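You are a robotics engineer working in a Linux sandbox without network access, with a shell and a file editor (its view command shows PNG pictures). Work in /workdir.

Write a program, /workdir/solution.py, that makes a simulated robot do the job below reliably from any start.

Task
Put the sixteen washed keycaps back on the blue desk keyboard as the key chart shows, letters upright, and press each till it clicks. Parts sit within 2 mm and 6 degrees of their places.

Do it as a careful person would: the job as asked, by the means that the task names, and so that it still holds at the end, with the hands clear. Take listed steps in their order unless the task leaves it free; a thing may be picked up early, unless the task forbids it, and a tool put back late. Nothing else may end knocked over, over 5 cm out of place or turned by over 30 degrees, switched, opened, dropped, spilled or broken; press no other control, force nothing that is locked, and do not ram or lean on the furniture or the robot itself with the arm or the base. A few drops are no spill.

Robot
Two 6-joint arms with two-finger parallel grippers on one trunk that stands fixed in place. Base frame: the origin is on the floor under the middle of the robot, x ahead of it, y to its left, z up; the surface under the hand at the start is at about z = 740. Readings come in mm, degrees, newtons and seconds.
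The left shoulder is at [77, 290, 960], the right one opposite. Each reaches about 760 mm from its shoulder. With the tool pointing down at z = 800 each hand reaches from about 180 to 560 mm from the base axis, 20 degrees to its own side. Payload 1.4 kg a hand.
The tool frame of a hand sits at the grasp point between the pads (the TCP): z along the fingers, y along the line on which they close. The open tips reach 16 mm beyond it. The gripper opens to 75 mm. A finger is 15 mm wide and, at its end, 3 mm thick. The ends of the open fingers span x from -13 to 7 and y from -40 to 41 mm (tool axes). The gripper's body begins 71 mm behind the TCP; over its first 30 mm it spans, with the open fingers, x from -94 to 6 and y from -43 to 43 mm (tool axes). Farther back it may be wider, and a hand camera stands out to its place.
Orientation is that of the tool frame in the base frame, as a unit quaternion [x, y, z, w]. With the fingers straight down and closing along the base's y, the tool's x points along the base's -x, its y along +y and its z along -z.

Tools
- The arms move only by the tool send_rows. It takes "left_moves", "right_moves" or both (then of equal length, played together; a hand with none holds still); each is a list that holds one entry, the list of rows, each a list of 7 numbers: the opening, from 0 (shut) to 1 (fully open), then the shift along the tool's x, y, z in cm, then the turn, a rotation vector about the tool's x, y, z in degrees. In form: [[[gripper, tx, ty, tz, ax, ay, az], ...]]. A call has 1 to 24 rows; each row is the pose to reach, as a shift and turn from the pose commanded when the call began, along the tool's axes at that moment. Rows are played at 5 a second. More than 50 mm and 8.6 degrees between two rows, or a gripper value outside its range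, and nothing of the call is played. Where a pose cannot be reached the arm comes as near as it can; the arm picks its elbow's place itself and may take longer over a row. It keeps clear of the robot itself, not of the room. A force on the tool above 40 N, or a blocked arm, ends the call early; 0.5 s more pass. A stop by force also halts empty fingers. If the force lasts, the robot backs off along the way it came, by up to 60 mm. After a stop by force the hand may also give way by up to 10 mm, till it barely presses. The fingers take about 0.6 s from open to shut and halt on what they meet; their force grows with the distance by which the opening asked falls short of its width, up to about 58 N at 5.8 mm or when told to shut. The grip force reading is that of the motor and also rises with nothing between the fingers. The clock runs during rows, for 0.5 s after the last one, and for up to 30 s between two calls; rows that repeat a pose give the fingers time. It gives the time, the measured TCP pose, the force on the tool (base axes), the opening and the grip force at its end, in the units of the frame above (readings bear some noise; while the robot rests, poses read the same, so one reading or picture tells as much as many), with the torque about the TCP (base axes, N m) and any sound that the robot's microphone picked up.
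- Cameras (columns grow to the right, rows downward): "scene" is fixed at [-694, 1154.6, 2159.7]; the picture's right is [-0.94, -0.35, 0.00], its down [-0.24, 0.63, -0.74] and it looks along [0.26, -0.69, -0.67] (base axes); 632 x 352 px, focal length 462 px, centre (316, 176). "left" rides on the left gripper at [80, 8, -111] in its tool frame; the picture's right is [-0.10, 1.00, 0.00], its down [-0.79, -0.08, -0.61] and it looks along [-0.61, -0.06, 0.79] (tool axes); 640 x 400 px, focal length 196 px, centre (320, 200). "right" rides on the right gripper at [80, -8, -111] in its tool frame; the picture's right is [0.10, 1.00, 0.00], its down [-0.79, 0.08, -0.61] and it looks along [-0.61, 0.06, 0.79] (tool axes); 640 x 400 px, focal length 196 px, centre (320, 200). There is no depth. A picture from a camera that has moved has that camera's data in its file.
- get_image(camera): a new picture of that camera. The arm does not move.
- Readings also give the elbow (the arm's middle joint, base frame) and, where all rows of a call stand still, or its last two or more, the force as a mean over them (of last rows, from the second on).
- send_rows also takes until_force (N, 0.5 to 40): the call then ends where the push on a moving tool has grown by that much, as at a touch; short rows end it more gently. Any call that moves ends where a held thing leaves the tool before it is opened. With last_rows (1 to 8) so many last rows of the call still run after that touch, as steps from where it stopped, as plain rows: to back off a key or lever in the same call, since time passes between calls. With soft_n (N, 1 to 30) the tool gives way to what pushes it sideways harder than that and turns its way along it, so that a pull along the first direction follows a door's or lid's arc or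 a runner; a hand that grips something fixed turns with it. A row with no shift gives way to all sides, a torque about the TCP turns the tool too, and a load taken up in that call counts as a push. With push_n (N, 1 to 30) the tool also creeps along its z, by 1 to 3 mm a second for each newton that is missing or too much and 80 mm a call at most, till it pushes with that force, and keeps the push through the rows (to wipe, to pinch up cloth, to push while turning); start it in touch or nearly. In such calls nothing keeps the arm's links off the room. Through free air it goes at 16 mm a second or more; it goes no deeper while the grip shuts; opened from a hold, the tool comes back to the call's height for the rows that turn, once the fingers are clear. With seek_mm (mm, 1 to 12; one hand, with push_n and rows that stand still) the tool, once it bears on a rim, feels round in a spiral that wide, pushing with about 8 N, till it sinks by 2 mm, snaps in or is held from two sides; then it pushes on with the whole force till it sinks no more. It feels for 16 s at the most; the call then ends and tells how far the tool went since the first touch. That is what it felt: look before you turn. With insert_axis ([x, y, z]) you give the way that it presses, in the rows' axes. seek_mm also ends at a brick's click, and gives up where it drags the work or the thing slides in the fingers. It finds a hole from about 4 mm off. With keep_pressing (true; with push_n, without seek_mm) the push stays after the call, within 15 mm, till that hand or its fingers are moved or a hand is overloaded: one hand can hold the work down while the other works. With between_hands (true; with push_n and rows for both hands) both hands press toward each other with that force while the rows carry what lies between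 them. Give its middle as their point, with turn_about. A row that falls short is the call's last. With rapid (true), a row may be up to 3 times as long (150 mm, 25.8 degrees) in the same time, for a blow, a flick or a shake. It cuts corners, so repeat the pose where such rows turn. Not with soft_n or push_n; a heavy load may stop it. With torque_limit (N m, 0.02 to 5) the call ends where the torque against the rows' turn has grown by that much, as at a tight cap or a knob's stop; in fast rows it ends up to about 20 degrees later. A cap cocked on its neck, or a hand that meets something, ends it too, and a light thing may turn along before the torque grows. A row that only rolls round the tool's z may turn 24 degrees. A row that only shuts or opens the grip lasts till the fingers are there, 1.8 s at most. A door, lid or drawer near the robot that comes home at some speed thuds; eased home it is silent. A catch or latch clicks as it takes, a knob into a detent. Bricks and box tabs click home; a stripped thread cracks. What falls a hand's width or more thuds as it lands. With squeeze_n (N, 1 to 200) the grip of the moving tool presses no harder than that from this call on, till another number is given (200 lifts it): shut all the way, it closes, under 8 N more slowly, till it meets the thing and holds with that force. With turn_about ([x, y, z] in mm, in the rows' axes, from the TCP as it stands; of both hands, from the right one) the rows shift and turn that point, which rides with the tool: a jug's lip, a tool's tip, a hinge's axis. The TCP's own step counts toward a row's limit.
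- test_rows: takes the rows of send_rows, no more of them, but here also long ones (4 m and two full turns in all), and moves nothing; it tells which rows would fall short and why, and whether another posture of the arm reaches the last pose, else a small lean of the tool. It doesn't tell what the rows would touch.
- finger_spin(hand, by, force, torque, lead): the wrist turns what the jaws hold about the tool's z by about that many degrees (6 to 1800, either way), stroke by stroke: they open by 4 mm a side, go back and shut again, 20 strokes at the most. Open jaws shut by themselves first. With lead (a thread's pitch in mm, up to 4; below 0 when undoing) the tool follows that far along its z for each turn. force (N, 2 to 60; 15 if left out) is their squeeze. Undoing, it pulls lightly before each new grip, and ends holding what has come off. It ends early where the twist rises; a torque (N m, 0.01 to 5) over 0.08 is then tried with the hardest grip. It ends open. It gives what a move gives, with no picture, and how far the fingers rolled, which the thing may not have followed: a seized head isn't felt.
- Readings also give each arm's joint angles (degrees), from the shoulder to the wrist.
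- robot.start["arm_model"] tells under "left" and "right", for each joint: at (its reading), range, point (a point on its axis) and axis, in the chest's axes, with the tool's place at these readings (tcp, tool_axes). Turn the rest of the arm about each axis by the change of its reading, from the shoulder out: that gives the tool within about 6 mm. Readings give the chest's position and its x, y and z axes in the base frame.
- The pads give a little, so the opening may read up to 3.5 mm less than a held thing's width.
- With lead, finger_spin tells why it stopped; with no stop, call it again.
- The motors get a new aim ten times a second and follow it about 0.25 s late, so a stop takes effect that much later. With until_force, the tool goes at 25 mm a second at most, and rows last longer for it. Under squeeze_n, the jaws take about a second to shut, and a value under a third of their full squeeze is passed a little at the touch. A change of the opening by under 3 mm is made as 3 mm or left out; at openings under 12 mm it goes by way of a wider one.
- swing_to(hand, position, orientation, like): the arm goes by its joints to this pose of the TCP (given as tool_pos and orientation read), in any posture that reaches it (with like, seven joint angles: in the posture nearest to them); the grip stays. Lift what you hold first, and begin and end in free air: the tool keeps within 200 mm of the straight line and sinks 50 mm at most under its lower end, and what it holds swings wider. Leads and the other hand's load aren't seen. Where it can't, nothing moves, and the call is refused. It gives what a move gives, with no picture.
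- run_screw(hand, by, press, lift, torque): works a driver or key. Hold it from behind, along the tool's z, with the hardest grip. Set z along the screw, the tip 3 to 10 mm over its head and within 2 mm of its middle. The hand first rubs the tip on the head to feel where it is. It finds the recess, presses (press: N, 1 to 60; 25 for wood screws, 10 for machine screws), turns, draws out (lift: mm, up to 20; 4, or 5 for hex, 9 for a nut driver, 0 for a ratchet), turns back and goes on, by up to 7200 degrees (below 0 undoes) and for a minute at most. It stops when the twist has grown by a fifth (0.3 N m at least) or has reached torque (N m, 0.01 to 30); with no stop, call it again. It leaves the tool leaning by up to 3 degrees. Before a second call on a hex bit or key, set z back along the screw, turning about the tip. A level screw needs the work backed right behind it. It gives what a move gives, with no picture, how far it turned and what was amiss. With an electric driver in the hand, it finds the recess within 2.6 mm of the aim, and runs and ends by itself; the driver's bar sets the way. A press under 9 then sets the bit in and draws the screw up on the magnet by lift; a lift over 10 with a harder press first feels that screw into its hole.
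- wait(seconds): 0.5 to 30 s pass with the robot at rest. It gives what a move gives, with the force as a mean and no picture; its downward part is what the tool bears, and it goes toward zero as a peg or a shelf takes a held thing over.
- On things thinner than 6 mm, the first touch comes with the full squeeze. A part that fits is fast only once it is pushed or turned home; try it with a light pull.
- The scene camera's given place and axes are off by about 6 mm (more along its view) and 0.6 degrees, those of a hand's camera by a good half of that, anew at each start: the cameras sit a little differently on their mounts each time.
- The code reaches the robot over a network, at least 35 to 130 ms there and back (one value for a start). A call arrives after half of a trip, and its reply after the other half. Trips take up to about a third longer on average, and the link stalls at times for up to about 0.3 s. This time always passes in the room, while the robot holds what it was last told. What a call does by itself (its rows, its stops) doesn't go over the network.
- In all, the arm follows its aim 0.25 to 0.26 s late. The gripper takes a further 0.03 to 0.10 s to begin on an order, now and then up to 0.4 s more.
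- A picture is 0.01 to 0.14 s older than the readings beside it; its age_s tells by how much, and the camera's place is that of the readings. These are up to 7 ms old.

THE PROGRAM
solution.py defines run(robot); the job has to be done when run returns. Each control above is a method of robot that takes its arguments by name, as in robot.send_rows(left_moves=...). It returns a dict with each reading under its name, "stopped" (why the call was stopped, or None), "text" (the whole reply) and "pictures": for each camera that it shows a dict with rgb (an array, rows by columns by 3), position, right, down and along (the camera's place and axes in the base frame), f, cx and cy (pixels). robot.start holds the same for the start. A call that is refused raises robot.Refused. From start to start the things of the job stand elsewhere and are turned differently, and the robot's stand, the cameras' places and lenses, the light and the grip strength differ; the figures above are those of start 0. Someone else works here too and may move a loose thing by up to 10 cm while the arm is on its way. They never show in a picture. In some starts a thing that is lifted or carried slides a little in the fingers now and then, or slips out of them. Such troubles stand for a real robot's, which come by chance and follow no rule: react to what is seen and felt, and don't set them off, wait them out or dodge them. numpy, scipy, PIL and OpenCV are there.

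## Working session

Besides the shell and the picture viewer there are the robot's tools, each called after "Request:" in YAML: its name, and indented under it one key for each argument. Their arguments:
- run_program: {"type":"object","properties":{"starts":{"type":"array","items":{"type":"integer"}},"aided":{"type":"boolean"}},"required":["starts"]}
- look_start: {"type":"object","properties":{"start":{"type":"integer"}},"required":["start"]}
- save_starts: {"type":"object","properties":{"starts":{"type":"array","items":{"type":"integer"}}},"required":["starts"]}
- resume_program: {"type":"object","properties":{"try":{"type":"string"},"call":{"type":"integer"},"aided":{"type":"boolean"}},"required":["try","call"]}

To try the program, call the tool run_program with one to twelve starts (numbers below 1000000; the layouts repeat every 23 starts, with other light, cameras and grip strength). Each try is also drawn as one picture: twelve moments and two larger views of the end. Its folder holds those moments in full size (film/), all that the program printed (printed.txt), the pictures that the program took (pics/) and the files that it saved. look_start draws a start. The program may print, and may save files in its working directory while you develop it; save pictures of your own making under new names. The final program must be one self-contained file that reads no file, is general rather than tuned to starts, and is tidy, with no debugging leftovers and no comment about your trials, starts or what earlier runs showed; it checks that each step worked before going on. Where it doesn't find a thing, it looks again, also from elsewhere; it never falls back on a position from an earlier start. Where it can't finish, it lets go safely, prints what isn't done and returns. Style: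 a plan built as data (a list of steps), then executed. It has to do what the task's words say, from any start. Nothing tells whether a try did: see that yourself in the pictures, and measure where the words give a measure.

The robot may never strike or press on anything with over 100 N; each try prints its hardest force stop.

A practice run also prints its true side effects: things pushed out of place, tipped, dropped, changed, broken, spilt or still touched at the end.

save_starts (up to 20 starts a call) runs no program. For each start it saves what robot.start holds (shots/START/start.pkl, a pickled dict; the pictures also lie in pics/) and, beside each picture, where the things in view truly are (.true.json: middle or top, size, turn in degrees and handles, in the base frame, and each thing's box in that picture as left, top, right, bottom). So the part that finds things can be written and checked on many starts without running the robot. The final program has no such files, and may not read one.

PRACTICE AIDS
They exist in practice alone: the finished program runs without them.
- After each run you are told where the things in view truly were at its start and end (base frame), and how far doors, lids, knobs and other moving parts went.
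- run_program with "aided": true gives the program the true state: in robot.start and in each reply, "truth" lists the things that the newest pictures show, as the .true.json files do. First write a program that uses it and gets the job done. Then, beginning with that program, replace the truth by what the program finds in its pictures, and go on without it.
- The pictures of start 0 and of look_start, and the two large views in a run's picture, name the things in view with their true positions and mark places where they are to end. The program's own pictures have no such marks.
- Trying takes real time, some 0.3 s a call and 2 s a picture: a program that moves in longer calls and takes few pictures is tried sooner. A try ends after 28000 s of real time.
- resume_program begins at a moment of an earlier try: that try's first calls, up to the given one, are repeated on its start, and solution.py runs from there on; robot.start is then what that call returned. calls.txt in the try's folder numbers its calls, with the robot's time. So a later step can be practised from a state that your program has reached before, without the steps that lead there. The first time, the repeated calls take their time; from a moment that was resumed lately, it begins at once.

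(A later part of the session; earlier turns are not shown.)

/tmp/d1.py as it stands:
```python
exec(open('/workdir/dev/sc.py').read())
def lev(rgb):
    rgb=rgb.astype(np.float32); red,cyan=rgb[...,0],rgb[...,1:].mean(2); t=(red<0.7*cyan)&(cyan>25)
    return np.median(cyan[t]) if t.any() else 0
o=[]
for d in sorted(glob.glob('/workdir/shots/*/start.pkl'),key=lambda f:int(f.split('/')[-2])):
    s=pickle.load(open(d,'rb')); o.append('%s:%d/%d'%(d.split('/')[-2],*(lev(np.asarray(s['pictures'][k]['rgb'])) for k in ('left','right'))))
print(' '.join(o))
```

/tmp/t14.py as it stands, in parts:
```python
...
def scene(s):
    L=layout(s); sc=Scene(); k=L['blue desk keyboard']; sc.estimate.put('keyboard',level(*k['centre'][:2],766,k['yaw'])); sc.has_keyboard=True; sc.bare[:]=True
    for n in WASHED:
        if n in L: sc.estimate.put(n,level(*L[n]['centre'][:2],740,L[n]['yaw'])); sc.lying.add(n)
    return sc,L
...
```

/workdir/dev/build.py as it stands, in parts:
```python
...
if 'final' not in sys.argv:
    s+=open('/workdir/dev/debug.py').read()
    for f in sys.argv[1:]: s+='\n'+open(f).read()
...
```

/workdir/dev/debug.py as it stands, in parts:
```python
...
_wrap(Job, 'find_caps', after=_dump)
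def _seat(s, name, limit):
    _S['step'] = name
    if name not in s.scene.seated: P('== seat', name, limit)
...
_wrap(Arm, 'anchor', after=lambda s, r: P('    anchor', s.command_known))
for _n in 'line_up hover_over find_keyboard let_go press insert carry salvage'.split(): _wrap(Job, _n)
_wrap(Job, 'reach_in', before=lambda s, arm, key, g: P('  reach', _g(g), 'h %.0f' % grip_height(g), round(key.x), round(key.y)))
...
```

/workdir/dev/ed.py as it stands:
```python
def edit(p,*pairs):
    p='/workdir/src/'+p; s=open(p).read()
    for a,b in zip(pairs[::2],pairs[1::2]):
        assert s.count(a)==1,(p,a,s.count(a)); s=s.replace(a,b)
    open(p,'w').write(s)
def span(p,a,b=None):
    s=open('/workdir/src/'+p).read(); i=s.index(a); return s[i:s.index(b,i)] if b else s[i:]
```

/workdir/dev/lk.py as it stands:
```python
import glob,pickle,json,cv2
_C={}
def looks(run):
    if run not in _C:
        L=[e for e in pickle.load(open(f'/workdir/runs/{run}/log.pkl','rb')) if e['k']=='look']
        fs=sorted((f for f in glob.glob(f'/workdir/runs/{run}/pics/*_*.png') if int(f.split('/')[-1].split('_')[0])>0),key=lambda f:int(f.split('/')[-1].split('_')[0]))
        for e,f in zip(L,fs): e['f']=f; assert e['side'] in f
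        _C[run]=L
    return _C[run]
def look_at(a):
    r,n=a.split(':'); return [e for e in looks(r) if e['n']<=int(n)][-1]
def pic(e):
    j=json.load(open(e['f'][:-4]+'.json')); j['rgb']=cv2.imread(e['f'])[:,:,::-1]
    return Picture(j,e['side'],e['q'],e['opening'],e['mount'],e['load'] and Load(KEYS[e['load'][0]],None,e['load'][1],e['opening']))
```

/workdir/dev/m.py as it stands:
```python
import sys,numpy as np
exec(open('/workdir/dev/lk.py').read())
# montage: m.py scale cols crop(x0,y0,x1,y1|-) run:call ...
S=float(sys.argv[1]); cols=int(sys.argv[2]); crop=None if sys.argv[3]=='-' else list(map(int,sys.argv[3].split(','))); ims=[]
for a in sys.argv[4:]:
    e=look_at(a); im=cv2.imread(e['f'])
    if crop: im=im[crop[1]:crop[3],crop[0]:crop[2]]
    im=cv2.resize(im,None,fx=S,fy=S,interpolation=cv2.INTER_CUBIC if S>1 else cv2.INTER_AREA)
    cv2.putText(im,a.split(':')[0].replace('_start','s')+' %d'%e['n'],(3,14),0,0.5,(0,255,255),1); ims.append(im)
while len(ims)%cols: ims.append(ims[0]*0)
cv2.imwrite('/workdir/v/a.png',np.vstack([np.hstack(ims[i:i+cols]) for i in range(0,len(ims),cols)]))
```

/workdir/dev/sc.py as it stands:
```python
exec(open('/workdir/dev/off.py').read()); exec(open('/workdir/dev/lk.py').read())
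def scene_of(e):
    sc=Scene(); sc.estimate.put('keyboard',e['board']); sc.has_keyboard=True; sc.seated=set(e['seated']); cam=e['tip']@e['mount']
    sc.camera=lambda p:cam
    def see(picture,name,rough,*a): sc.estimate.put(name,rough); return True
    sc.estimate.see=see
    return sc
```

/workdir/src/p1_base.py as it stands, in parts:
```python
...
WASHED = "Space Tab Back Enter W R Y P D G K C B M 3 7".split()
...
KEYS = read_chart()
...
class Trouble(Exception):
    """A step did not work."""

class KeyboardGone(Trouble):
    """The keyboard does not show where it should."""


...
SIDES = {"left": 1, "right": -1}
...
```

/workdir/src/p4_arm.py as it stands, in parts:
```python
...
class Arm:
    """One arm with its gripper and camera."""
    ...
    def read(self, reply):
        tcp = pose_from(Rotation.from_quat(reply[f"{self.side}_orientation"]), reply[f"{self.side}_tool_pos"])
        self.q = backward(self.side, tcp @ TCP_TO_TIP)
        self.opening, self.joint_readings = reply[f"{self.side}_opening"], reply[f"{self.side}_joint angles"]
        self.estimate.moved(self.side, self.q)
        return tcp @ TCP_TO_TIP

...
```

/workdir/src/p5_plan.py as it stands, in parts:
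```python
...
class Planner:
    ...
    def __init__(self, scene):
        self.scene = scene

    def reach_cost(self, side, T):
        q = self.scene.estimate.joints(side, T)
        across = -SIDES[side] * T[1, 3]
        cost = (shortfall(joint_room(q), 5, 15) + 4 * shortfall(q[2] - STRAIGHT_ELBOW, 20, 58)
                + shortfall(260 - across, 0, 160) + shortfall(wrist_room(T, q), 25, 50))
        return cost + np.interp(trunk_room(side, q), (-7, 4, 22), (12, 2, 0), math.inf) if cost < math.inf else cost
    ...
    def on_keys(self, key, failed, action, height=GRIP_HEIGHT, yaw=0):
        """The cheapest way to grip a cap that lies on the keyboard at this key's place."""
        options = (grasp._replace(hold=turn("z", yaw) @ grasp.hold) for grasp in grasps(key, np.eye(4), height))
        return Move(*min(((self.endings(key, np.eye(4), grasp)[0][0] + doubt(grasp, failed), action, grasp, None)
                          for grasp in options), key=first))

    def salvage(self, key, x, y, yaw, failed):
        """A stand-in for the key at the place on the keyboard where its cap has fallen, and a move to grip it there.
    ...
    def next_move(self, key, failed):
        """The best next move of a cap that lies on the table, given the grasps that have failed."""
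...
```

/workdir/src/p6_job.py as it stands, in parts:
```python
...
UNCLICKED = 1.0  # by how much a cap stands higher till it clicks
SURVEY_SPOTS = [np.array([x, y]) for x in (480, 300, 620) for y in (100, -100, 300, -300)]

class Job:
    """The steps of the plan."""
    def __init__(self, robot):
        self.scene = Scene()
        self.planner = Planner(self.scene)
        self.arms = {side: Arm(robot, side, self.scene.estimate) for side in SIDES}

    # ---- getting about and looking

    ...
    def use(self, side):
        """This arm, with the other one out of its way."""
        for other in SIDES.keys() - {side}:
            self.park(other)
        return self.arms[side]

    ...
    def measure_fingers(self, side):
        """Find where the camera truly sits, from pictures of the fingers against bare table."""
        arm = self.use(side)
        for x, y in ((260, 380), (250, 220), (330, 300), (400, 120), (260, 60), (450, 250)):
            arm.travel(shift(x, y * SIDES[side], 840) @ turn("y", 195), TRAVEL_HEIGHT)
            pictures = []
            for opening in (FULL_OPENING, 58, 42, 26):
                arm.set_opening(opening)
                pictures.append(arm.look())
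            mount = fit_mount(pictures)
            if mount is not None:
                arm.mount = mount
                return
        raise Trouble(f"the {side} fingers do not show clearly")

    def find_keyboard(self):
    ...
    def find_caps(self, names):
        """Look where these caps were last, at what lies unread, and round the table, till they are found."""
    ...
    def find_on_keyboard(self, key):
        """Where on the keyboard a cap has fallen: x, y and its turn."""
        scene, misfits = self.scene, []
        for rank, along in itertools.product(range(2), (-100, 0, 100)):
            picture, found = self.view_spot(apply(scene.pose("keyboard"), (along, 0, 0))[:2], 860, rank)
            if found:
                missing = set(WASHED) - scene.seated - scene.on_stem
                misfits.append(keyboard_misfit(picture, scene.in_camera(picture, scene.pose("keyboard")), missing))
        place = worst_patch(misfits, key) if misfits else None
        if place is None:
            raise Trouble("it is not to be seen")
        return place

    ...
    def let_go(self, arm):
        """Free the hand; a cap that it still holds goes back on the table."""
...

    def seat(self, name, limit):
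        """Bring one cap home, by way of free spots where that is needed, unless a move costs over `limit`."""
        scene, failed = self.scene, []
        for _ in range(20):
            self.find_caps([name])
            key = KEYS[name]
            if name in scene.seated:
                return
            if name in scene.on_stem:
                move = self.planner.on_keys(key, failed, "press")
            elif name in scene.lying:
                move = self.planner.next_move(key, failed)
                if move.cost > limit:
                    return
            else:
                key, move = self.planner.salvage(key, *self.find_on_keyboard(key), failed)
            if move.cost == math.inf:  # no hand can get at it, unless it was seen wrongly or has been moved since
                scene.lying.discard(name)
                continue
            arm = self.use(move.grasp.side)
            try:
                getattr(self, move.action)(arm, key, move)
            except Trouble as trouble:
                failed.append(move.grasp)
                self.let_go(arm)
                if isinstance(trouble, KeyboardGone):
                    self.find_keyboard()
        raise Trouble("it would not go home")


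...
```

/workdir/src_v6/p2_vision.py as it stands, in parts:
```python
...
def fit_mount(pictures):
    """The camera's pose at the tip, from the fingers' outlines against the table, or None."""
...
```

```bash
cd /workdir; python3 dev/m.py 1.2 2 - 045_start31:30 045_start31:62 045_start31:65 045_start31:45; python3 /tmp/d1.py; python3 - <<'E'
exec(open('/workdir/dev/lk.py').read())
import numpy as np
for n in (4,27,30,62,65,68,74):
    e=look_at('045_start31:%d'%n); im=cv2.imread(e['f'])[:,:,::-1]; print(n,np.percentile(im.reshape(-1,3),[5,50,95],axis=0).tolist())
E
```

```text
0:73/87 1:77/70 2:81/82 3:76/89 4:79/78 5:86/84 6:87/79 7:88/99 8:89/84 9:90/78 10:90/92 11:117/104 12:91/92 13:94/89 14:93/90 15:80/98 16:85/82 17:94/106 18:78/85 19:74/90 20:107/103 21:101/95 22:82/95 23:99/92 24:98/101 25:73/74 31:249/87 54:255/107 77:74/94 100:88/76 5001:93/105 5002:99/82 5003:77/86 5004:75/83 5005:76/84 5006:84/88 5007:105/99 5008:84/86 5009:70/82 5010:93/80 5011:84/90 5012:91/102 5013:109/99 5014:78/86 5015:87/93 5016:69/83 5017:84/95 5018:76/98 5019:80/79 5020:91/107 5021:107/91 5022:84/86 5023:82/91 5024:85/90 5025:77/95 5026:71/84 5027:76/82 5028:78/131 5029:97/94 5030:84/91 5031:76/104 5032:90/91 5033:87/97 5034:86/76 5035:89/68 5036:90/94 5037:92/93 5038:85/106 5039:83/75 5040:90/86 5041:87/102 5042:105/97 5043:83/78 5044:81/93 5045:105/91 5046:78/79 5047:85/78 5048:83/78 5049:95/83 5050:81/92 5051:87/100 5052:92/99 5053:77/87 5054:77/79 5055:110/112 5056:82/87 5057:74/88 5058:99/80 5059:87/91 5060:92/92 5061:92/93 5062:76/80 5063:76/81 5064:89/90 5065:90/71 5066:87/100 5067:81/77 5068:82/90 5069:79/73 5070:105/92 5071:80/95 5091:81/78 5114:79/91 5137:99/82 5160:82/88 5183:75/98
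4 [[93.0, 107.0, 101.0], [163.0, 252.0, 251.0], [255.0, 255.0, 255.0]]
27 [[80.0, 81.0, 76.0], [157.0, 247.0, 242.0], [255.0, 255.0, 255.0]]
30 [[84.0, 86.0, 79.0], [168.0, 254.0, 254.0], [255.0, 255.0, 255.0]]
62 [[123.0, 131.0, 124.0], [186.0, 255.0, 255.0], [255.0, 255.0, 255.0]]
65 [[108.0, 150.0, 136.0], [173.0, 254.0, 254.0], [255.0, 255.0, 255.0]]
68 [[128.0, 135.0, 127.0], [189.0, 255.0, 255.0], [255.0, 255.0, 255.0]]
74 [[130.0, 138.0, 131.0], [179.0, 255.0, 255.0], [255.0, 255.0, 255.0]]
```

View /workdir/v/a.png

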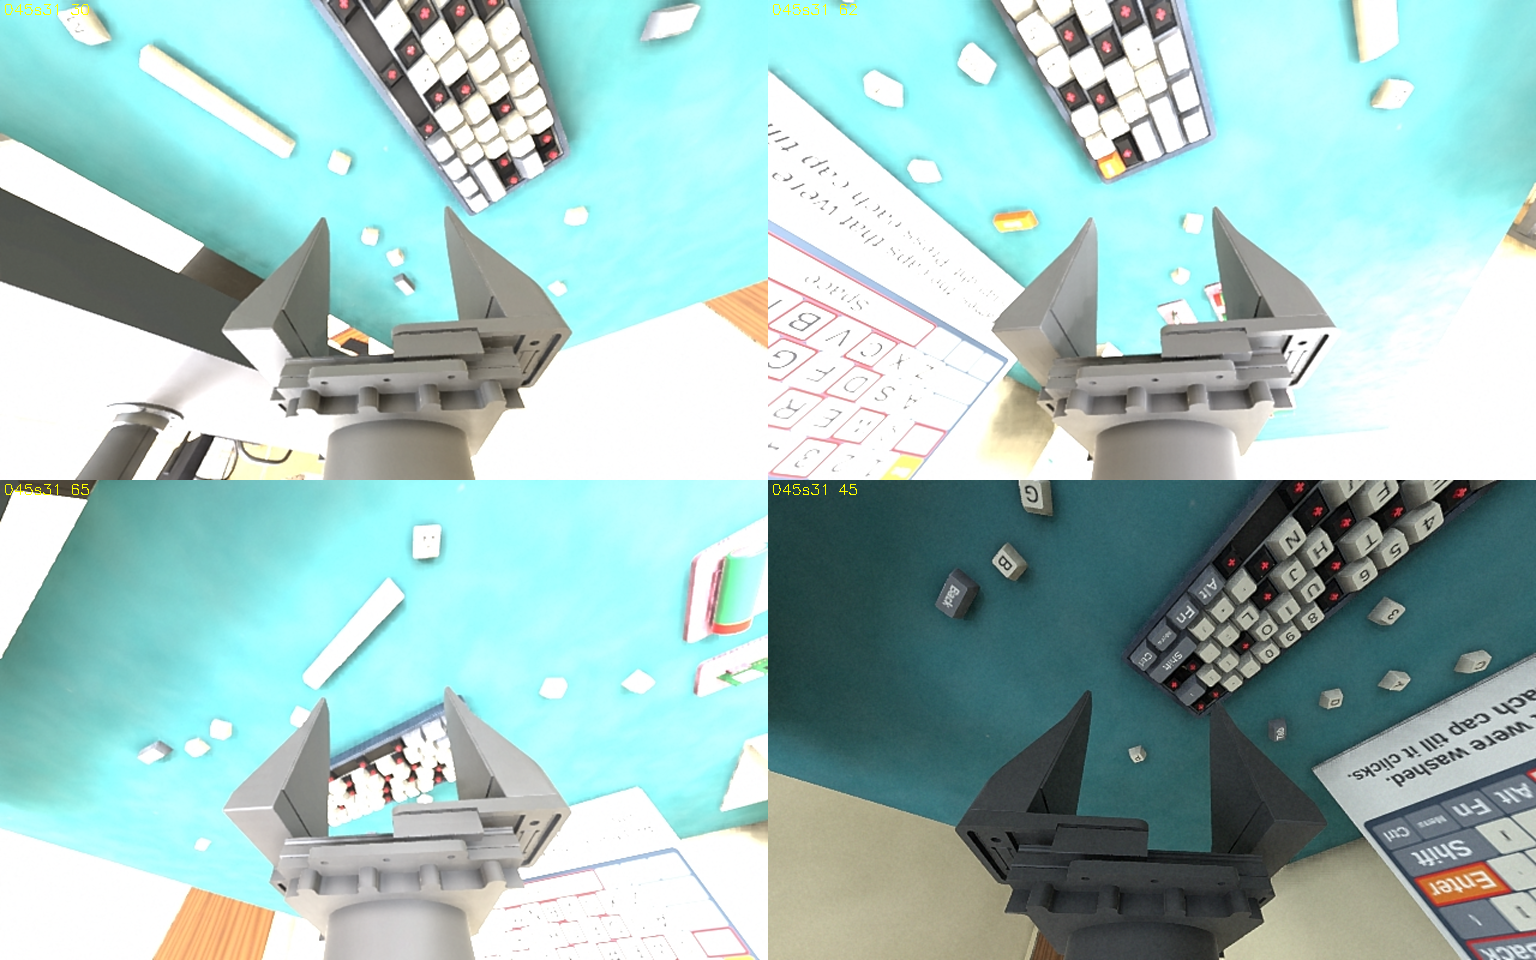

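```bash
cd /workdir; cat > /tmp/e2.py <<'E'
exec(open('/workdir/dev/ed.py').read())
edit('p5_plan.py',
'''        self.scene = scene

    def reach_cost(self, side, T):
''','''        self.scene = scene
        self.blind = set()  # sides whose cameras show too little to guide the hand

    def reach_cost(self, side, T):
        if side in self.blind:
            return math.inf
''')
edit('p6_job.py',
'''            mount = fit_mount(pictures)
''','''            if pictures[0].table_level > OVEREXPOSED:
                self.planner.blind.add(side)
                raise Trouble(f"the {side} camera is overexposed, so that hand is not used")
            mount = fit_mount(pictures)
''',
'''SURVEY_SPOTS =''','''OVEREXPOSED = 215  # a brightness of the table at which legends wash out
SURVEY_SPOTS =''',
'''        self.arms = {side: Arm(robot, side, self.scene.estimate) for side in SIDES}
''','''        self.arms = {side: Arm(robot, side, self.scene.estimate) for side in SIDES}
        self.setbacks = dict.fromkeys(WASHED, "it does not show on its stem")
''',
span('p6_job.py','    def seat(self'),
'''    def choose_move(self, name, failed):
        """Find the cap and give its key, or a stand-in for it, with its next move."""
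        key = KEYS[name]
        self.find_caps([name])
        if name in self.scene.on_stem:
            return key, self.planner.on_keys(key, failed, "press")
        if name in self.scene.lying:
            return key, self.planner.next_move(key, failed)
        return self.planner.salvage(key, *self.find_on_keyboard(key), failed)

    def make_move(self, key, move, failed):
        """Make a move; if it fails, note its grasp and free the hand."""
        if move.cost == math.inf:
            self.scene.lying.discard(key.name)  # it may have been seen wrongly, or moved since
            raise Trouble("no hand can get at it")
        arm = self.use(move.grasp.side)
        try:
            getattr(self, move.action)(arm, key, move)
        except Trouble as trouble:
            failed.append(move.grasp)
            self.let_go(arm)
            if isinstance(trouble, KeyboardGone):
                self.find_keyboard()
            raise

    def seat(self, name, limit, patience):
        """Bring one cap home, but leave it for later if a move on the table costs over `limit` or too many fail."""
        failed = []
        for _ in range(patience + 6):
            if name in self.scene.seated or not patience:
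                return
            try:
                key, move = self.choose_move(name, failed)
                if name in self.scene.lying and move.cost > limit:
                    return
                self.make_move(key, move, failed)
            except Trouble as trouble:
                self.setbacks[name] = str(trouble)
                patience -= 1

    def report(self):
        """Print what is not done."""
        for name in WASHED:
            if name not in self.scene.seated:
                print(f"Not done: the {name} cap; {self.setbacks[name]}.")
        print(f"{len(self.scene.seated)} of {len(WASHED)} caps have clicked home.")


def make_plan():
    """The steps in their order, each a method of Job and its arguments.

    The caps are gone through in rounds: the easy ones first, which makes room for the others.
    """
    def seat_all(limit, patience):
        return [(Job.seat, name, limit, patience) for name in WASHED]

    return [
        *((Job.measure_fingers, side) for side in SIDES),
        (Job.find_keyboard,),
        *((Job.learn_arm, side) for side in SIDES),
        (Job.find_caps, WASHED),
        *seat_all(3.5, 3),
        *seat_all(12, 3),
        *seat_all(math.inf, 6),
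        (Job.inspect,),
        *seat_all(math.inf, 12),
        (Job.inspect,),
        *seat_all(math.inf, 6),
        *((Job.park, side) for side in SIDES),
    ]


def run(robot):
    job = Job(robot)
    for step, *arguments in make_plan():
        try:
            step(job, *arguments)
        except Trouble as trouble:
            print(f"In the step {step.__name__}: {trouble}.")
            if step is Job.find_keyboard:
                break
    job.report()
''')
E
python3 /tmp/e2.py; grep -n "def inspect" -A9 src/p6_job.py
```

```text
125:    def inspect(self):
126-        """Make sure that each cap that has clicked shows on its stem, with its legend upright."""
127-        scene = self.scene
128-        scene.on_stem -= scene.seated
129-        for rank, name in itertools.product(range(3), WASHED):
130-            if name in scene.seated - scene.on_stem:
131-                self.view_spot(scene.slot(KEYS[name])[:2, 3], 835, rank)
132-        scene.seated &= scene.on_stem
133-
134-    # ---- handling a cap
```

```bash
cd /workdir; cat > /tmp/e3.py <<'E'
exec(open('/workdir/dev/ed.py').read())
edit('p1_base.py','''class KeyboardGone''','''class CapGone(Trouble):
    """A cap does not show anywhere."""


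class KeyboardGone''')
edit('p6_job.py',
'''raise Trouble("it is not to be seen")''','''raise CapGone("it is not to be seen")''',
'''                patience -= 1
''','''                patience = 0 if isinstance(trouble, CapGone) else patience - 1
''',
'''        scene = self.scene
        scene.on_stem -= scene.seated
''','''        scene = self.scene
        if scene.seated == self.inspected:
            return
        scene.on_stem -= scene.seated
''',
'''        scene.seated &= scene.on_stem
''','''        scene.seated &= scene.on_stem
        self.inspected = set(scene.seated)
''',
'''        self.setbacks =''','''        self.inspected = set()
        self.setbacks =''')
s=open('/workdir/dev/debug.py').read()
s=s.replace("def _seat(s, name, limit):","def _seat(s, name, limit, patience):").replace("'line_up hover_over","'close_in line_up hover_over").replace("let_go press","make_move choose_move park let_go press")
open('/workdir/dev/debug.py','w').write(s)
E
python3 /tmp/e3.py; python3 dev/build.py; time python3 dev/t6.py | cut -c1-260
```

```text
2082 lines
0 5s Tab:r-12 l-12 | Back:r-12 r12 | W:r12 l-12 | Y:l20 | P:r20 | D:l27 l12 | G:r27 | C:l20 | M:r47 l12
1 4s Tab:r-12 l12 | Back:r33 r-12 | Enter:l33 r-12 | W:l20 | R:l-12 r20 | Y:r20 | D:l27 l20 | G:r20 | C:l33 | M:l12 r12 | 3:r27 | 7:l20 r-12
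2 3s Tab:l27 r12 | W:r20 | Y:l27 | P:r20 | D:r20 | G:r33 | K:r43s14 r12 | C:l38 r12 | M:l20 | 3:r-20 | 7:l33
3 3s Back:r27 r12 | W:r12 l12 | R:l-12 l12 | P:r20 | D:l20 | K:r27 | C:l-12 l12 | B:l12 l12 | M:l33 | 3:l-12 l12 | 7:l38 l12
4 3s Space:r20 | Tab:r-20 | Back:r20 | R:l-20 | Y:l20 | D:l-20 | C:l27 r-12 | B:r20 | 7:r43 r-12
5 3s Space:l20 | Tab:r43 l12 | Back:r-20 | W:l27 | P:r38 l20 | G:l20 | C:l43s-14 l12 | B:r12 l12
6 4s Tab:r27 l12 | W:r-20 l12 | R:l43 l-12 | Y:l33 l-12 | P:r27 r20 | G:r27 | K:r12 l12 | C:l-20 | M:l27 l12 | 3:r12 l-12 | 7:l-12 l-12
7 3s Tab:r12 l12 | Enter:l20 | W:r33 | R:l20 | Y:l12 l12 | D:l27 | C:l20 l12 | B:r20 | 3:r-12 l12 | 7:l20
8 3s Tab:r47 l-12 | Back:r20 | Enter:l38 r12 | R:l20 | Y:l43s28 l-12 | P:r20 | D:l43 l12 | K:r20 | C:l43s14 l12 | 3:l33
9 4s Tab:r27 l12 | Enter:l12 r12 | W:r12 l12 | R:l33 l12 | Y:l33 | D:l-12 l12 | G:r20 | B:r20 | 3:l27 | 7:r12 r12
10 5s Tab:l12 r12 | Back:r27 | Enter:r20 r27 | W:l47 r12 | R:l-12 r12 | Y:r20 | P:r-20 | D:l12 r12 | G:r27 | K:r-20 | C:l12 r12 | 3:l20 r12 | 7:r20
11 3s Back:r12 l20 | Enter:l20 | Y:r33 | P:r27 | D:r27 r12 | G:r12 r12 | M:r12 r12 | 3:r20 | 7:r43 l12
12 3s Tab:r20 | Enter:r20 | W:r20 | D:l12 l12 | G:r12 r12 | B:r20 | M:l33 | 3:r20 | 7:l20
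13 4s Tab:r12 l-12 | Enter:l20 | W:r12 l-12 | R:l-20 | Y:l-20 | P:l47 l12 | G:l-20 | K:l43 r12 | C:r20 | B:r20 | M:l-20 | 3:l20
14 3s Tab:l-20 | Back:r-27 r12 | Enter:l12 l12 | W:l27 | P:r12 l12 | D:l20 l12 | G:r12 l-12 | K:r33 | 3:r43 l12
15 3s Back:l20 r12 | Enter:l27 | D:l38 l12 | G:r38 l12 | B:r20 | 3:r-12 l12 | 7:l20
16 4s Tab:l27 | Back:r20 | Enter:l12 r-12 | W:r43 | R:r43s14 r-12 | D:r20 | K:r33 r-12 | C:r20 | B:r38 r-12 | M:l12 r-12 | 3:r27 | 7:DRAG[-54.  45.]r45 l47 r20
17 3s W:r27 l-12 | Y:l12 l12 | P:l20 | D:l27 | G:r27 | B:r20 | M:l20 l12 | 3:r33 | 7:l27
18 4s Tab:r12 l-12 | Back:l38 r12 | Enter:r20 | W:l20 | Y:r27 | D:l-20 | G:r20 | C:l33 | M:l20 | 3:r12 l-12 | 7:r27
19 3s Back:l20 | Enter:l20 | W:r33 l-12 | P:r-20 l12 | D:l33 l12 | K:r20 | B:l38 l12
20 4s Space:DRAG[-66. -24.]l30 l12 | Tab:l27 l12 | Back:r20 | Enter:r38 r12 | W:r27 | R:l-12 l12 | Y:l-12 r12 | C:r33 l12 | M:r27 | 3:r27 | 7:r20
21 2s Enter:r-20 | W:r20 | R:r-20 | Y:r43 l-12 | D:r27 | K:r27 | C:l27 | B:r-20
22 3s Tab:l33 | Enter:r43 r12 | W:r27 | Y:r27 l12 | K:r27 r12 | C:r47 l12 | M:l12 l12 | 7:l20
real	1m20.109s
user	1m20.257s
sys	0m0.032s
```

Request:
run_program:
  starts: [27,24,39,40,41,42,43,44,45,50]
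  aided: true

```text
start 27: the program ran to its end; ended at 1818 s after 901 calls; force stops 0; side effects: none; picture: runs/051_start27/film.png
truly, at the start (base frame, mm): blue desk keyboard middle [289.0, 2.0, 753.0], turned 38.0 degrees; three keycap middle [301.0, -249.0, 745.0], turned 63.0 degrees; seven keycap middle [595.0, 0.0, 745.0], turned 105.0 degrees; back keycap middle [386.0, -188.0, 745.0], turned 16.0 degrees; tab keycap middle [437.0, -388.0, 745.0], turned 55.0 degrees; letter w keycap middle [513.0, -220.0, 745.0], turned -95.0 degrees; letter r keycap middle [576.0, 351.0, 745.0], turned 115.0 degrees; letter y keycap middle [514.0, 237.0, 745.0], turned 151.0 degrees; letter p keycap middle [252.0, -166.0, 745.0], turned -77.0 degrees; letter d keycap middle [490.0, 304.0, 745.0], turned -115.0 degrees; letter g keycap middle [588.0, -67.0, 745.0], turned 117.0 degrees; letter k keycap middle [246.0, -204.0, 745.0], turned -63.0 degrees; enter keycap middle [495.0, 137.0, 745.0], turned -103.0 degrees; letter c keycap middle [528.0, 46.0, 745.0], turned -103.0 degrees; letter b keycap middle [443.0, -309.0, 745.0], turned -151.0 degrees; letter m keycap middle [442.0, 256.0, 745.0], turned 94.0 degrees
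truly, at the end (base frame, mm): blue desk keyboard middle [257.0, 67.0, 753.0], turned 52.0 degrees; three keycap middle [180.0, 31.0, 761.0], turned 52.0 degrees; seven keycap middle [227.0, 91.0, 761.0], turned 52.0 degrees; back keycap middle [303.0, 188.0, 761.0], turned 52.0 degrees; tab keycap middle [163.0, -22.0, 762.0], turned 53.0 degrees; letter w keycap middle [189.0, 11.0, 761.0], turned 51.0 degrees; letter r keycap middle [213.0, 41.0, 761.0], turned 52.0 degrees; letter y keycap middle [236.0, 72.0, 761.0], turned 52.0 degrees; letter p keycap middle [283.0, 132.0, 761.0], turned 53.0 degrees; letter d keycap middle [219.0, 18.0, 761.0], turned 52.0 degrees; letter g keycap middle [242.0, 49.0, 761.0], turned 52.0 degrees; letter k keycap middle [277.0, 94.0, 761.0], turned 52.0 degrees; enter keycap middle [332.0, 163.0, 761.0], turned 52.0 degrees; letter c keycap middle [240.0, 14.0, 761.0], turned 51.0 degrees; letter b keycap middle [263.0, 44.0, 761.0], turned 52.0 degrees; letter m keycap middle [287.0, 74.0, 761.0], turned 52.0 degrees
Not done: the Tab cap; no hand can get at it.
15 of 16 caps have clicked home.

start 24: the program ran to its end; ended at 1767 s after 760 calls; force stops 0; side effects: none; picture: runs/051_start24/film.png
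truly, at the start (base frame, mm): blue desk keyboard middle [470.0, -50.0, 753.0], turned -89.0 degrees; three keycap middle [319.0, -376.0, 745.0], turned -123.0 degrees; seven keycap middle [543.0, 171.0, 745.0], turned -4.0 degrees; back keycap middle [597.0, -107.0, 745.0], turned 137.0 degrees; tab keycap middle [351.0, -233.0, 745.0], turned -17.0 degrees; letter w keycap middle [378.0, -22.0, 745.0], turned 153.0 degrees; letter r keycap middle [211.0, 93.0, 745.0], turned -128.0 degrees; letter y keycap middle [323.0, 38.0, 745.0], turned -76.0 degrees; letter p keycap middle [365.0, -102.0, 745.0], turned 26.0 degrees; letter d keycap middle [556.0, 112.0, 745.0], turned 106.0 degrees; letter k keycap middle [347.0, -335.0, 745.0], turned -53.0 degrees; enter keycap middle [569.0, 21.0, 745.0], turned 175.0 degrees; letter c keycap middle [600.0, 70.0, 745.0], turned -90.0 degrees; letter b keycap middle [310.0, -29.0, 745.0], turned -83.0 degrees; letter m keycap middle [507.0, 248.0, 745.0], turned 117.0 degrees; space bar middle [587.0, -343.0, 745.0], turned -95.0 degrees
truly, at the end (base frame, mm): blue desk keyboard middle [469.0, -50.0, 753.0], turned -89.0 degrees; three keycap middle [506.0, 26.0, 761.0], turned -89.0 degrees; seven keycap middle [507.0, -50.0, 761.0], turned -89.0 degrees; back keycap middle [509.0, -174.0, 761.0], turned -89.0 degrees; tab keycap middle [487.0, 78.0, 761.0], turned -89.0 degrees; letter w keycap middle [487.0, 36.0, 761.0], turned -89.0 degrees; letter r keycap middle [488.0, -3.0, 761.0], turned -89.0 degrees; letter y keycap middle [488.0, -41.0, 761.0], turned -88.0 degrees; letter p keycap middle [489.0, -117.0, 761.0], turned -88.0 degrees; letter d keycap middle [468.0, 11.0, 761.0], turned -89.0 degrees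; letter g keycap middle [469.0, -27.0, 761.0], turned -89.0 degrees; letter k keycap middle [470.0, -84.0, 761.0], turned -87.0 degrees; enter keycap middle [471.0, -172.0, 761.0], turned -89.0 degrees; letter c keycap middle [449.0, 2.0, 761.0], turned -90.0 degrees; letter b keycap middle [450.0, -36.0, 761.0], turned -89.0 degrees; letter m keycap middle [450.0, -75.0, 761.0], turned -87.0 degrees
16 of 16 caps have clicked home.

start 39: the program ran to its end; ended at 2821 s after 1205 calls; force stops 1, the hardest at 40 N; side effects: none; picture: runs/051_start39/film.png
truly, at the start (base frame, mm): blue desk keyboard middle [522.0, -115.0, 753.0], turned -89.0 degrees; three keycap middle [415.0, -284.0, 745.0], turned -28.0 degrees; seven keycap middle [676.0, -12.0, 745.0], turned -49.0 degrees; back keycap middle [429.0, 20.0, 745.0], turned -31.0 degrees; tab keycap middle [391.0, -131.0, 745.0], turned -160.0 degrees; letter w keycap middle [632.0, -44.0, 745.0], turned -122.0 degrees; letter r keycap middle [670.0, -63.0, 745.0], turned -88.0 degrees; letter y keycap middle [272.0, -31.0, 745.0], turned -54.0 degrees; letter p keycap middle [454.0, -405.0, 745.0], turned -20.0 degrees; letter d keycap middle [419.0, -58.0, 745.0], turned -140.0 degrees; letter g keycap middle [294.0, -292.0, 745.0], turned 13.0 degrees; letter k keycap middle [618.0, -301.0, 745.0], turned -28.0 degrees; enter keycap middle [545.0, 194.0, 745.0], turned -6.0 degrees; letter c keycap middle [295.0, 37.0, 745.0], turned 67.0 degrees; letter b keycap middle [651.0, -340.0, 745.0], turned 64.0 degrees; letter m keycap middle [454.0, 122.0, 745.0], turned 85.0 degrees
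truly, at the end (base frame, mm): blue desk keyboard middle [519.0, -116.0, 753.0], turned -89.0 degrees; three keycap middle [555.0, -39.0, 761.0], turned -88.0 degrees; seven keycap middle [557.0, -115.0, 761.0], turned -89.0 degrees; back keycap middle [560.0, -239.0, 761.0], turned -88.0 degrees; tab keycap middle [535.0, 13.0, 761.0], turned -89.0 degrees; letter w keycap middle [536.0, -30.0, 761.0], turned -85.0 degrees; letter r keycap middle [537.0, -68.0, 761.0], turned -88.0 degrees; letter y keycap middle [538.0, -106.0, 761.0], turned -88.0 degrees; letter p keycap middle [540.0, -182.0, 761.0], turned -90.0 degrees; letter d keycap middle [518.0, -54.0, 761.0], turned -89.0 degrees; letter g keycap middle [519.0, -92.0, 761.0], turned -88.0 degrees; letter k keycap middle [520.0, -149.0, 761.0], turned -88.0 degrees; enter keycap middle [522.0, -237.0, 761.0], turned -89.0 degrees; letter c keycap middle [499.0, -64.0, 761.0], turned -89.0 degrees; letter b keycap middle [500.0, -102.0, 761.0], turned -89.0 degrees; letter m keycap middle [501.0, -140.0, 761.0], turned -89.0 degrees
16 of 16 caps have clicked home.

start 40: the program ran to its end; ended at 1390 s after 609 calls; force stops 0; side effects: none; picture: runs/051_start40/film.png
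truly, at the start (base frame, mm): blue desk keyboard middle [419.0, 31.0, 753.0], turned -89.0 degrees; three keycap middle [594.0, -262.0, 745.0], turned -77.0 degrees; seven keycap middle [542.0, 50.0, 745.0], turned -84.0 degrees; back keycap middle [201.0, -45.0, 745.0], turned -163.0 degrees; tab keycap middle [413.0, 254.0, 745.0], turned 69.0 degrees; letter w keycap middle [558.0, -69.0, 745.0], turned 121.0 degrees; letter r keycap middle [319.0, 42.0, 745.0], turned 25.0 degrees; letter y keycap middle [279.0, 333.0, 745.0], turned 141.0 degrees; letter p keycap middle [267.0, 18.0, 745.0], turned 138.0 degrees; letter d keycap middle [564.0, 100.0, 745.0], turned -90.0 degrees; letter g keycap middle [536.0, 5.0, 745.0], turned -156.0 degrees; letter k keycap middle [424.0, -153.0, 745.0], turned -114.0 degrees; enter keycap middle [521.0, -156.0, 745.0], turned -99.0 degrees; letter c keycap middle [204.0, 108.0, 745.0], turned 12.0 degrees; letter b keycap middle [505.0, -88.0, 745.0], turned -45.0 degrees; letter m keycap middle [560.0, 156.0, 745.0], turned 147.0 degrees
truly, at the end (base frame, mm): blue desk keyboard middle [418.0, 31.0, 753.0], turned -89.0 degrees; three keycap middle [455.0, 108.0, 761.0], turned -88.0 degrees; seven keycap middle [456.0, 32.0, 761.0], turned -88.0 degrees; back keycap middle [459.0, -92.0, 761.0], turned -90.0 degrees; tab keycap middle [435.0, 160.0, 761.0], turned -89.0 degrees; letter w keycap middle [436.0, 117.0, 761.0], turned -89.0 degrees; letter r keycap middle [437.0, 79.0, 761.0], turned -89.0 degrees; letter y keycap middle [437.0, 41.0, 761.0], turned -89.0 degrees; letter p keycap middle [439.0, -35.0, 761.0], turned -88.0 degrees; letter d keycap middle [417.0, 93.0, 761.0], turned -89.0 degrees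; letter g keycap middle [418.0, 55.0, 761.0], turned -89.0 degrees; letter k keycap middle [419.0, -2.0, 761.0], turned -89.0 degrees; enter keycap middle [421.0, -90.0, 761.0], turned -89.0 degrees; letter c keycap middle [398.0, 83.0, 761.0], turned -89.0 degrees; letter b keycap middle [399.0, 45.0, 761.0], turned -89.0 degrees; letter m keycap middle [400.0, 7.0, 761.0], turned -89.0 degrees
16 of 16 caps have clicked home.

start 41: the program ran to its end; ended at 1649 s after 710 calls; force stops 0; side effects: none; picture: runs/051_start41/film.png
truly, at the start (base frame, mm): blue desk keyboard middle [388.0, 78.0, 753.0], turned -90.0 degrees; three keycap middle [409.0, -196.0, 745.0], turned 127.0 degrees; seven keycap middle [555.0, -83.0, 745.0], turned 175.0 degrees; back keycap middle [613.0, 53.0, 745.0], turned 85.0 degrees; tab keycap middle [251.0, -273.0, 745.0], turned -72.0 degrees; letter w keycap middle [482.0, -4.0, 745.0], turned -165.0 degrees; letter r keycap middle [406.0, 321.0, 745.0], turned 129.0 degrees; letter y keycap middle [535.0, -34.0, 745.0], turned -94.0 degrees; letter p keycap middle [300.0, -175.0, 745.0], turned -129.0 degrees; letter d keycap middle [596.0, 267.0, 745.0], turned 19.0 degrees; letter g keycap middle [428.0, -288.0, 745.0], turned -155.0 degrees; letter k keycap middle [279.0, 167.0, 745.0], turned -114.0 degrees; enter keycap middle [230.0, 153.0, 745.0], turned -4.0 degrees; letter c keycap middle [619.0, 172.0, 745.0], turned -132.0 degrees; letter b keycap middle [259.0, -3.0, 745.0], turned -113.0 degrees; letter m keycap middle [280.0, 279.0, 745.0], turned -158.0 degrees
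truly, at the end (base frame, mm): blue desk keyboard middle [387.0, 78.0, 753.0], turned -90.0 degrees; three keycap middle [425.0, 154.0, 761.0], turned -90.0 degrees; seven keycap middle [425.0, 78.0, 761.0], turned -90.0 degrees; back keycap middle [426.0, -46.0, 761.0], turned -90.0 degrees; tab keycap middle [406.0, 207.0, 761.0], turned -90.0 degrees; letter w keycap middle [406.0, 164.0, 761.0], turned -90.0 degrees; letter r keycap middle [406.0, 126.0, 761.0], turned -89.0 degrees; letter y keycap middle [406.0, 88.0, 761.0], turned -90.0 degrees; letter p keycap middle [406.0, 11.0, 761.0], turned -91.0 degrees; letter d keycap middle [387.0, 140.0, 761.0], turned -90.0 degrees; letter g keycap middle [387.0, 102.0, 761.0], turned -90.0 degrees; letter k keycap middle [387.0, 45.0, 761.0], turned -90.0 degrees; enter keycap middle [387.0, -43.0, 761.0], turned -90.0 degrees; letter c keycap middle [368.0, 130.0, 761.0], turned -90.0 degrees; letter b keycap middle [368.0, 92.0, 761.0], turned -90.0 degrees; letter m keycap middle [368.0, 54.0, 761.0], turned -90.0 degrees
16 of 16 caps have clicked home.

start 42: the program ran to its end; ended at 1323 s after 591 calls; force stops 0; side effects: none; picture: runs/051_start42/film.png
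truly, at the start (base frame, mm): blue desk keyboard middle [436.0, 99.0, 753.0], turned -89.0 degrees; three keycap middle [332.0, -37.0, 745.0], turned -176.0 degrees; seven keycap middle [491.0, 284.0, 745.0], turned -61.0 degrees; back keycap middle [350.0, 157.0, 745.0], turned -72.0 degrees; tab keycap middle [540.0, 167.0, 745.0], turned -111.0 degrees; letter w keycap middle [541.0, -30.0, 745.0], turned 152.0 degrees; letter r keycap middle [369.0, 355.0, 745.0], turned 53.0 degrees; letter y keycap middle [307.0, 158.0, 745.0], turned 3.0 degrees; letter p keycap middle [568.0, -209.0, 745.0], turned 35.0 degrees; letter d keycap middle [528.0, 33.0, 745.0], turned 100.0 degrees; letter g keycap middle [273.0, 53.0, 745.0], turned -178.0 degrees; letter k keycap middle [335.0, -132.0, 745.0], turned 141.0 degrees; enter keycap middle [317.0, 257.0, 745.0], turned -167.0 degrees; letter c keycap middle [389.0, 279.0, 745.0], turned -115.0 degrees; letter b keycap middle [593.0, 31.0, 745.0], turned 54.0 degrees; letter m keycap middle [264.0, 137.0, 745.0], turned 79.0 degrees
truly, at the end (base frame, mm): blue desk keyboard middle [436.0, 99.0, 753.0], turned -89.0 degrees; three keycap middle [473.0, 176.0, 761.0], turned -89.0 degrees; seven keycap middle [474.0, 99.0, 761.0], turned -89.0 degrees; back keycap middle [476.0, -24.0, 761.0], turned -89.0 degrees; tab keycap middle [454.0, 228.0, 761.0], turned -89.0 degrees; letter w keycap middle [454.0, 185.0, 761.0], turned -89.0 degrees; letter r keycap middle [455.0, 147.0, 761.0], turned -89.0 degrees; letter y keycap middle [455.0, 109.0, 761.0], turned -89.0 degrees; letter p keycap middle [456.0, 33.0, 761.0], turned -89.0 degrees; letter d keycap middle [435.0, 161.0, 761.0], turned -89.0 degrees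; letter g keycap middle [436.0, 123.0, 761.0], turned -89.0 degrees; letter k keycap middle [436.0, 66.0, 761.0], turned -90.0 degrees; enter keycap middle [437.0, -22.0, 761.0], turned -89.0 degrees; letter c keycap middle [416.0, 151.0, 761.0], turned -90.0 degrees; letter b keycap middle [417.0, 113.0, 761.0], turned -88.0 degrees; letter m keycap middle [417.0, 75.0, 761.0], turned -89.0 degrees
16 of 16 caps have clicked home.

start 43: the program ran to its end; ended at 1347 s after 606 calls; force stops 0; side effects: none; picture: runs/051_start43/film.png
truly, at the start (base frame, mm): blue desk keyboard middle [440.0, -24.0, 753.0], turned -92.0 degrees; three keycap middle [434.0, -210.0, 745.0], turned -63.0 degrees; seven keycap middle [267.0, 93.0, 745.0], turned 14.0 degrees; back keycap middle [546.0, -145.0, 745.0], turned -139.0 degrees; tab keycap middle [548.0, 31.0, 745.0], turned 130.0 degrees; letter w keycap middle [317.0, -240.0, 745.0], turned 2.0 degrees; letter r keycap middle [209.0, 115.0, 745.0], turned 12.0 degrees; letter y keycap middle [205.0, 37.0, 745.0], turned -94.0 degrees; letter p keycap middle [271.0, -105.0, 745.0], turned 176.0 degrees; letter d keycap middle [523.0, 251.0, 745.0], turned -11.0 degrees; letter g keycap middle [344.0, -173.0, 745.0], turned -58.0 degrees; letter k keycap middle [342.0, -12.0, 745.0], turned 138.0 degrees; enter keycap middle [579.0, -69.0, 745.0], turned -33.0 degrees; letter c keycap middle [569.0, -21.0, 745.0], turned 126.0 degrees; letter b keycap middle [588.0, -290.0, 745.0], turned -144.0 degrees; letter m keycap middle [524.0, -23.0, 745.0], turned -12.0 degrees
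truly, at the end (base frame, mm): blue desk keyboard middle [440.0, -24.0, 753.0], turned -92.0 degrees; three keycap middle [480.0, 51.0, 761.0], turned -92.0 degrees; seven keycap middle [478.0, -25.0, 761.0], turned -92.0 degrees; back keycap middle [474.0, -149.0, 761.0], turned -91.0 degrees; tab keycap middle [463.0, 104.0, 761.0], turned -92.0 degrees; letter w keycap middle [462.0, 61.0, 761.0], turned -91.0 degrees; letter r keycap middle [460.0, 23.0, 761.0], turned -93.0 degrees; letter y keycap middle [459.0, -15.0, 761.0], turned -92.0 degrees; letter p keycap middle [457.0, -91.0, 761.0], turned -92.0 degrees; letter d keycap middle [442.0, 38.0, 761.0], turned -92.0 degrees; letter g keycap middle [441.0, 0.0, 761.0], turned -92.0 degrees; letter k keycap middle [439.0, -57.0, 761.0], turned -91.0 degrees; enter keycap middle [436.0, -145.0, 761.0], turned -92.0 degrees; letter c keycap middle [423.0, 29.0, 761.0], turned -91.0 degrees; letter b keycap middle [421.0, -9.0, 761.0], turned -92.0 degrees; letter m keycap middle [420.0, -47.0, 761.0], turned -91.0 degrees
16 of 16 caps have clicked home.

start 44: the program ran to its end; ended at 1625 s after 719 calls; force stops 0; side effects: none; picture: runs/051_start44/film.png
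truly, at the start (base frame, mm): blue desk keyboard middle [304.0, 34.0, 753.0], turned -103.0 degrees; three keycap middle [416.0, -197.0, 745.0], turned 142.0 degrees; seven keycap middle [476.0, 117.0, 745.0], turned -103.0 degrees; back keycap middle [353.0, -396.0, 745.0], turned -150.0 degrees; tab keycap middle [517.0, -379.0, 745.0], turned -53.0 degrees; letter w keycap middle [547.0, -302.0, 745.0], turned 116.0 degrees; letter r keycap middle [376.0, -185.0, 745.0], turned 36.0 degrees; letter y keycap middle [633.0, -93.0, 745.0], turned 112.0 degrees; letter p keycap middle [249.0, -361.0, 745.0], turned -77.0 degrees; letter g keycap middle [437.0, -341.0, 745.0], turned 99.0 degrees; letter k keycap middle [586.0, -170.0, 745.0], turned 147.0 degrees; enter keycap middle [344.0, -235.0, 745.0], turned -5.0 degrees; letter c keycap middle [516.0, -8.0, 745.0], turned 2.0 degrees; letter b keycap middle [447.0, -260.0, 745.0], turned -13.0 degrees; letter m keycap middle [497.0, 51.0, 745.0], turned 64.0 degrees; space bar middle [479.0, -87.0, 745.0], turned -53.0 degrees
truly, at the end (base frame, mm): blue desk keyboard middle [303.0, 34.0, 753.0], turned -103.0 degrees; three keycap middle [358.0, 100.0, 761.0], turned -103.0 degrees; seven keycap middle [340.0, 26.0, 761.0], turned -104.0 degrees; back keycap middle [313.0, -95.0, 761.0], turned -103.0 degrees; tab keycap middle [351.0, 155.0, 761.0], turned -103.0 degrees; letter w keycap middle [341.0, 113.0, 761.0], turned -103.0 degrees; letter r keycap middle [333.0, 76.0, 761.0], turned -103.0 degrees; letter y keycap middle [324.0, 39.0, 761.0], turned -103.0 degrees; letter p keycap middle [307.0, -35.0, 761.0], turned -103.0 degrees; letter d keycap middle [317.0, 95.0, 761.0], turned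 -103.0 degrees; letter g keycap middle [309.0, 57.0, 761.0], turned -103.0 degrees; letter k keycap middle [296.0, 2.0, 761.0], turned -103.0 degrees; enter keycap middle [276.0, -84.0, 761.0], turned -103.0 degrees; letter c keycap middle [297.0, 90.0, 761.0], turned -103.0 degrees; letter b keycap middle [288.0, 52.0, 761.0], turned -103.0 degrees; letter m keycap middle [279.0, 15.0, 761.0], turned -103.0 degrees
16 of 16 caps have clicked home.

start 45: the program ran to its end; ended at 1576 s after 697 calls; force stops 0; side effects: none; picture: runs/051_start45/film.png
truly, at the start (base frame, mm): blue desk keyboard middle [430.0, 8.0, 753.0], turned -90.0 degrees; three keycap middle [303.0, 25.0, 745.0], turned 30.0 degrees; seven keycap middle [543.0, 267.0, 745.0], turned -124.0 degrees; back keycap middle [314.0, -207.0, 745.0], turned -119.0 degrees; tab keycap middle [614.0, 85.0, 745.0], turned -24.0 degrees; letter w keycap middle [402.0, -268.0, 745.0], turned 174.0 degrees; letter r keycap middle [415.0, 221.0, 745.0], turned -94.0 degrees; letter y keycap middle [526.0, -4.0, 745.0], turned 48.0 degrees; letter p keycap middle [187.0, -206.0, 745.0], turned -171.0 degrees; letter d keycap middle [365.0, 239.0, 745.0], turned -26.0 degrees; letter g keycap middle [473.0, -250.0, 745.0], turned -178.0 degrees; letter k keycap middle [573.0, -149.0, 745.0], turned -6.0 degrees; enter keycap middle [609.0, -45.0, 745.0], turned -101.0 degrees; letter c keycap middle [624.0, -105.0, 745.0], turned -26.0 degrees; letter b keycap middle [330.0, -24.0, 745.0], turned -122.0 degrees; letter m keycap middle [497.0, 222.0, 745.0], turned 134.0 degrees
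truly, at the end (base frame, mm): blue desk keyboard middle [429.0, 8.0, 753.0], turned -90.0 degrees; three keycap middle [467.0, 84.0, 761.0], turned -90.0 degrees; seven keycap middle [467.0, 8.0, 761.0], turned -90.0 degrees; back keycap middle [467.0, -116.0, 761.0], turned -90.0 degrees; tab keycap middle [448.0, 137.0, 761.0], turned -90.0 degrees; letter w keycap middle [448.0, 94.0, 761.0], turned -90.0 degrees; letter r keycap middle [448.0, 56.0, 761.0], turned -90.0 degrees; letter y keycap middle [448.0, 18.0, 761.0], turned -90.0 degrees; letter p keycap middle [448.0, -58.0, 761.0], turned -90.0 degrees; letter d keycap middle [429.0, 70.0, 761.0], turned -89.0 degrees; letter g keycap middle [429.0, 32.0, 761.0], turned -90.0 degrees; letter k keycap middle [429.0, -25.0, 761.0], turned -90.0 degrees; enter keycap middle [429.0, -113.0, 761.0], turned -90.0 degrees; letter c keycap middle [410.0, 61.0, 761.0], turned -90.0 degrees; letter b keycap middle [410.0, 23.0, 761.0], turned -90.0 degrees; letter m keycap middle [410.0, -16.0, 761.0], turned -90.0 degrees
16 of 16 caps have clicked home.

start 50: the program ran to its end; ended at 2183 s after 962 calls; force stops 0; side effects: none; picture: runs/051_start50/film.png
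truly, at the start (base frame, mm): blue desk keyboard middle [289.0, 2.0, 753.0], turned 38.0 degrees; three keycap middle [301.0, -249.0, 745.0], turned 63.0 degrees; seven keycap middle [595.0, 1.0, 745.0], turned 106.0 degrees; back keycap middle [386.0, -188.0, 745.0], turned 16.0 degrees; tab keycap middle [437.0, -387.0, 745.0], turned 55.0 degrees; letter w keycap middle [513.0, -220.0, 745.0], turned -95.0 degrees; letter r keycap middle [576.0, 351.0, 745.0], turned 115.0 degrees; letter y keycap middle [514.0, 237.0, 745.0], turned 151.0 degrees; letter p keycap middle [252.0, -166.0, 745.0], turned -77.0 degrees; letter d keycap middle [490.0, 304.0, 745.0], turned -115.0 degrees; letter g keycap middle [588.0, -67.0, 745.0], turned 117.0 degrees; letter k keycap middle [246.0, -204.0, 745.0], turned -63.0 degrees; enter keycap middle [495.0, 137.0, 745.0], turned -103.0 degrees; letter c keycap middle [528.0, 47.0, 745.0], turned -103.0 degrees; letter b keycap middle [443.0, -309.0, 745.0], turned -151.0 degrees; letter m keycap middle [442.0, 256.0, 745.0], turned 94.0 degrees
truly, at the end (base frame, mm): blue desk keyboard middle [289.0, 3.0, 753.0], turned 38.0 degrees; three keycap middle [205.0, -14.0, 761.0], turned 38.0 degrees; seven keycap middle [266.0, 33.0, 761.0], turned 38.0 degrees; back keycap middle [363.0, 109.0, 761.0], turned 38.0 degrees; tab keycap middle [176.0, -61.0, 761.0], turned 38.0 degrees; letter w keycap middle [210.0, -35.0, 761.0], turned 37.0 degrees; letter r keycap middle [240.0, -12.0, 761.0], turned 37.0 degrees; letter y keycap middle [270.0, 12.0, 761.0], turned 38.0 degrees; letter p keycap middle [330.0, 59.0, 761.0], turned 37.0 degrees; letter d keycap middle [240.0, -35.0, 761.0], turned 37.0 degrees; letter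 g keycap middle [270.0, -12.0, 761.0], turned 38.0 degrees; letter k keycap middle [315.0, 23.0, 761.0], turned 38.0 degrees; enter keycap middle [385.0, 77.0, 761.0], turned 38.0 degrees; letter c keycap middle [259.0, -45.0, 761.0], turned 37.0 degrees; letter b keycap middle [289.0, -21.0, 761.0], turned 38.0 degrees; letter m keycap middle [319.0, 2.0, 761.0], turned 36.0 degrees
Not done: the Space cap; no hand can get at it.
15 of 16 caps have clicked home.
```

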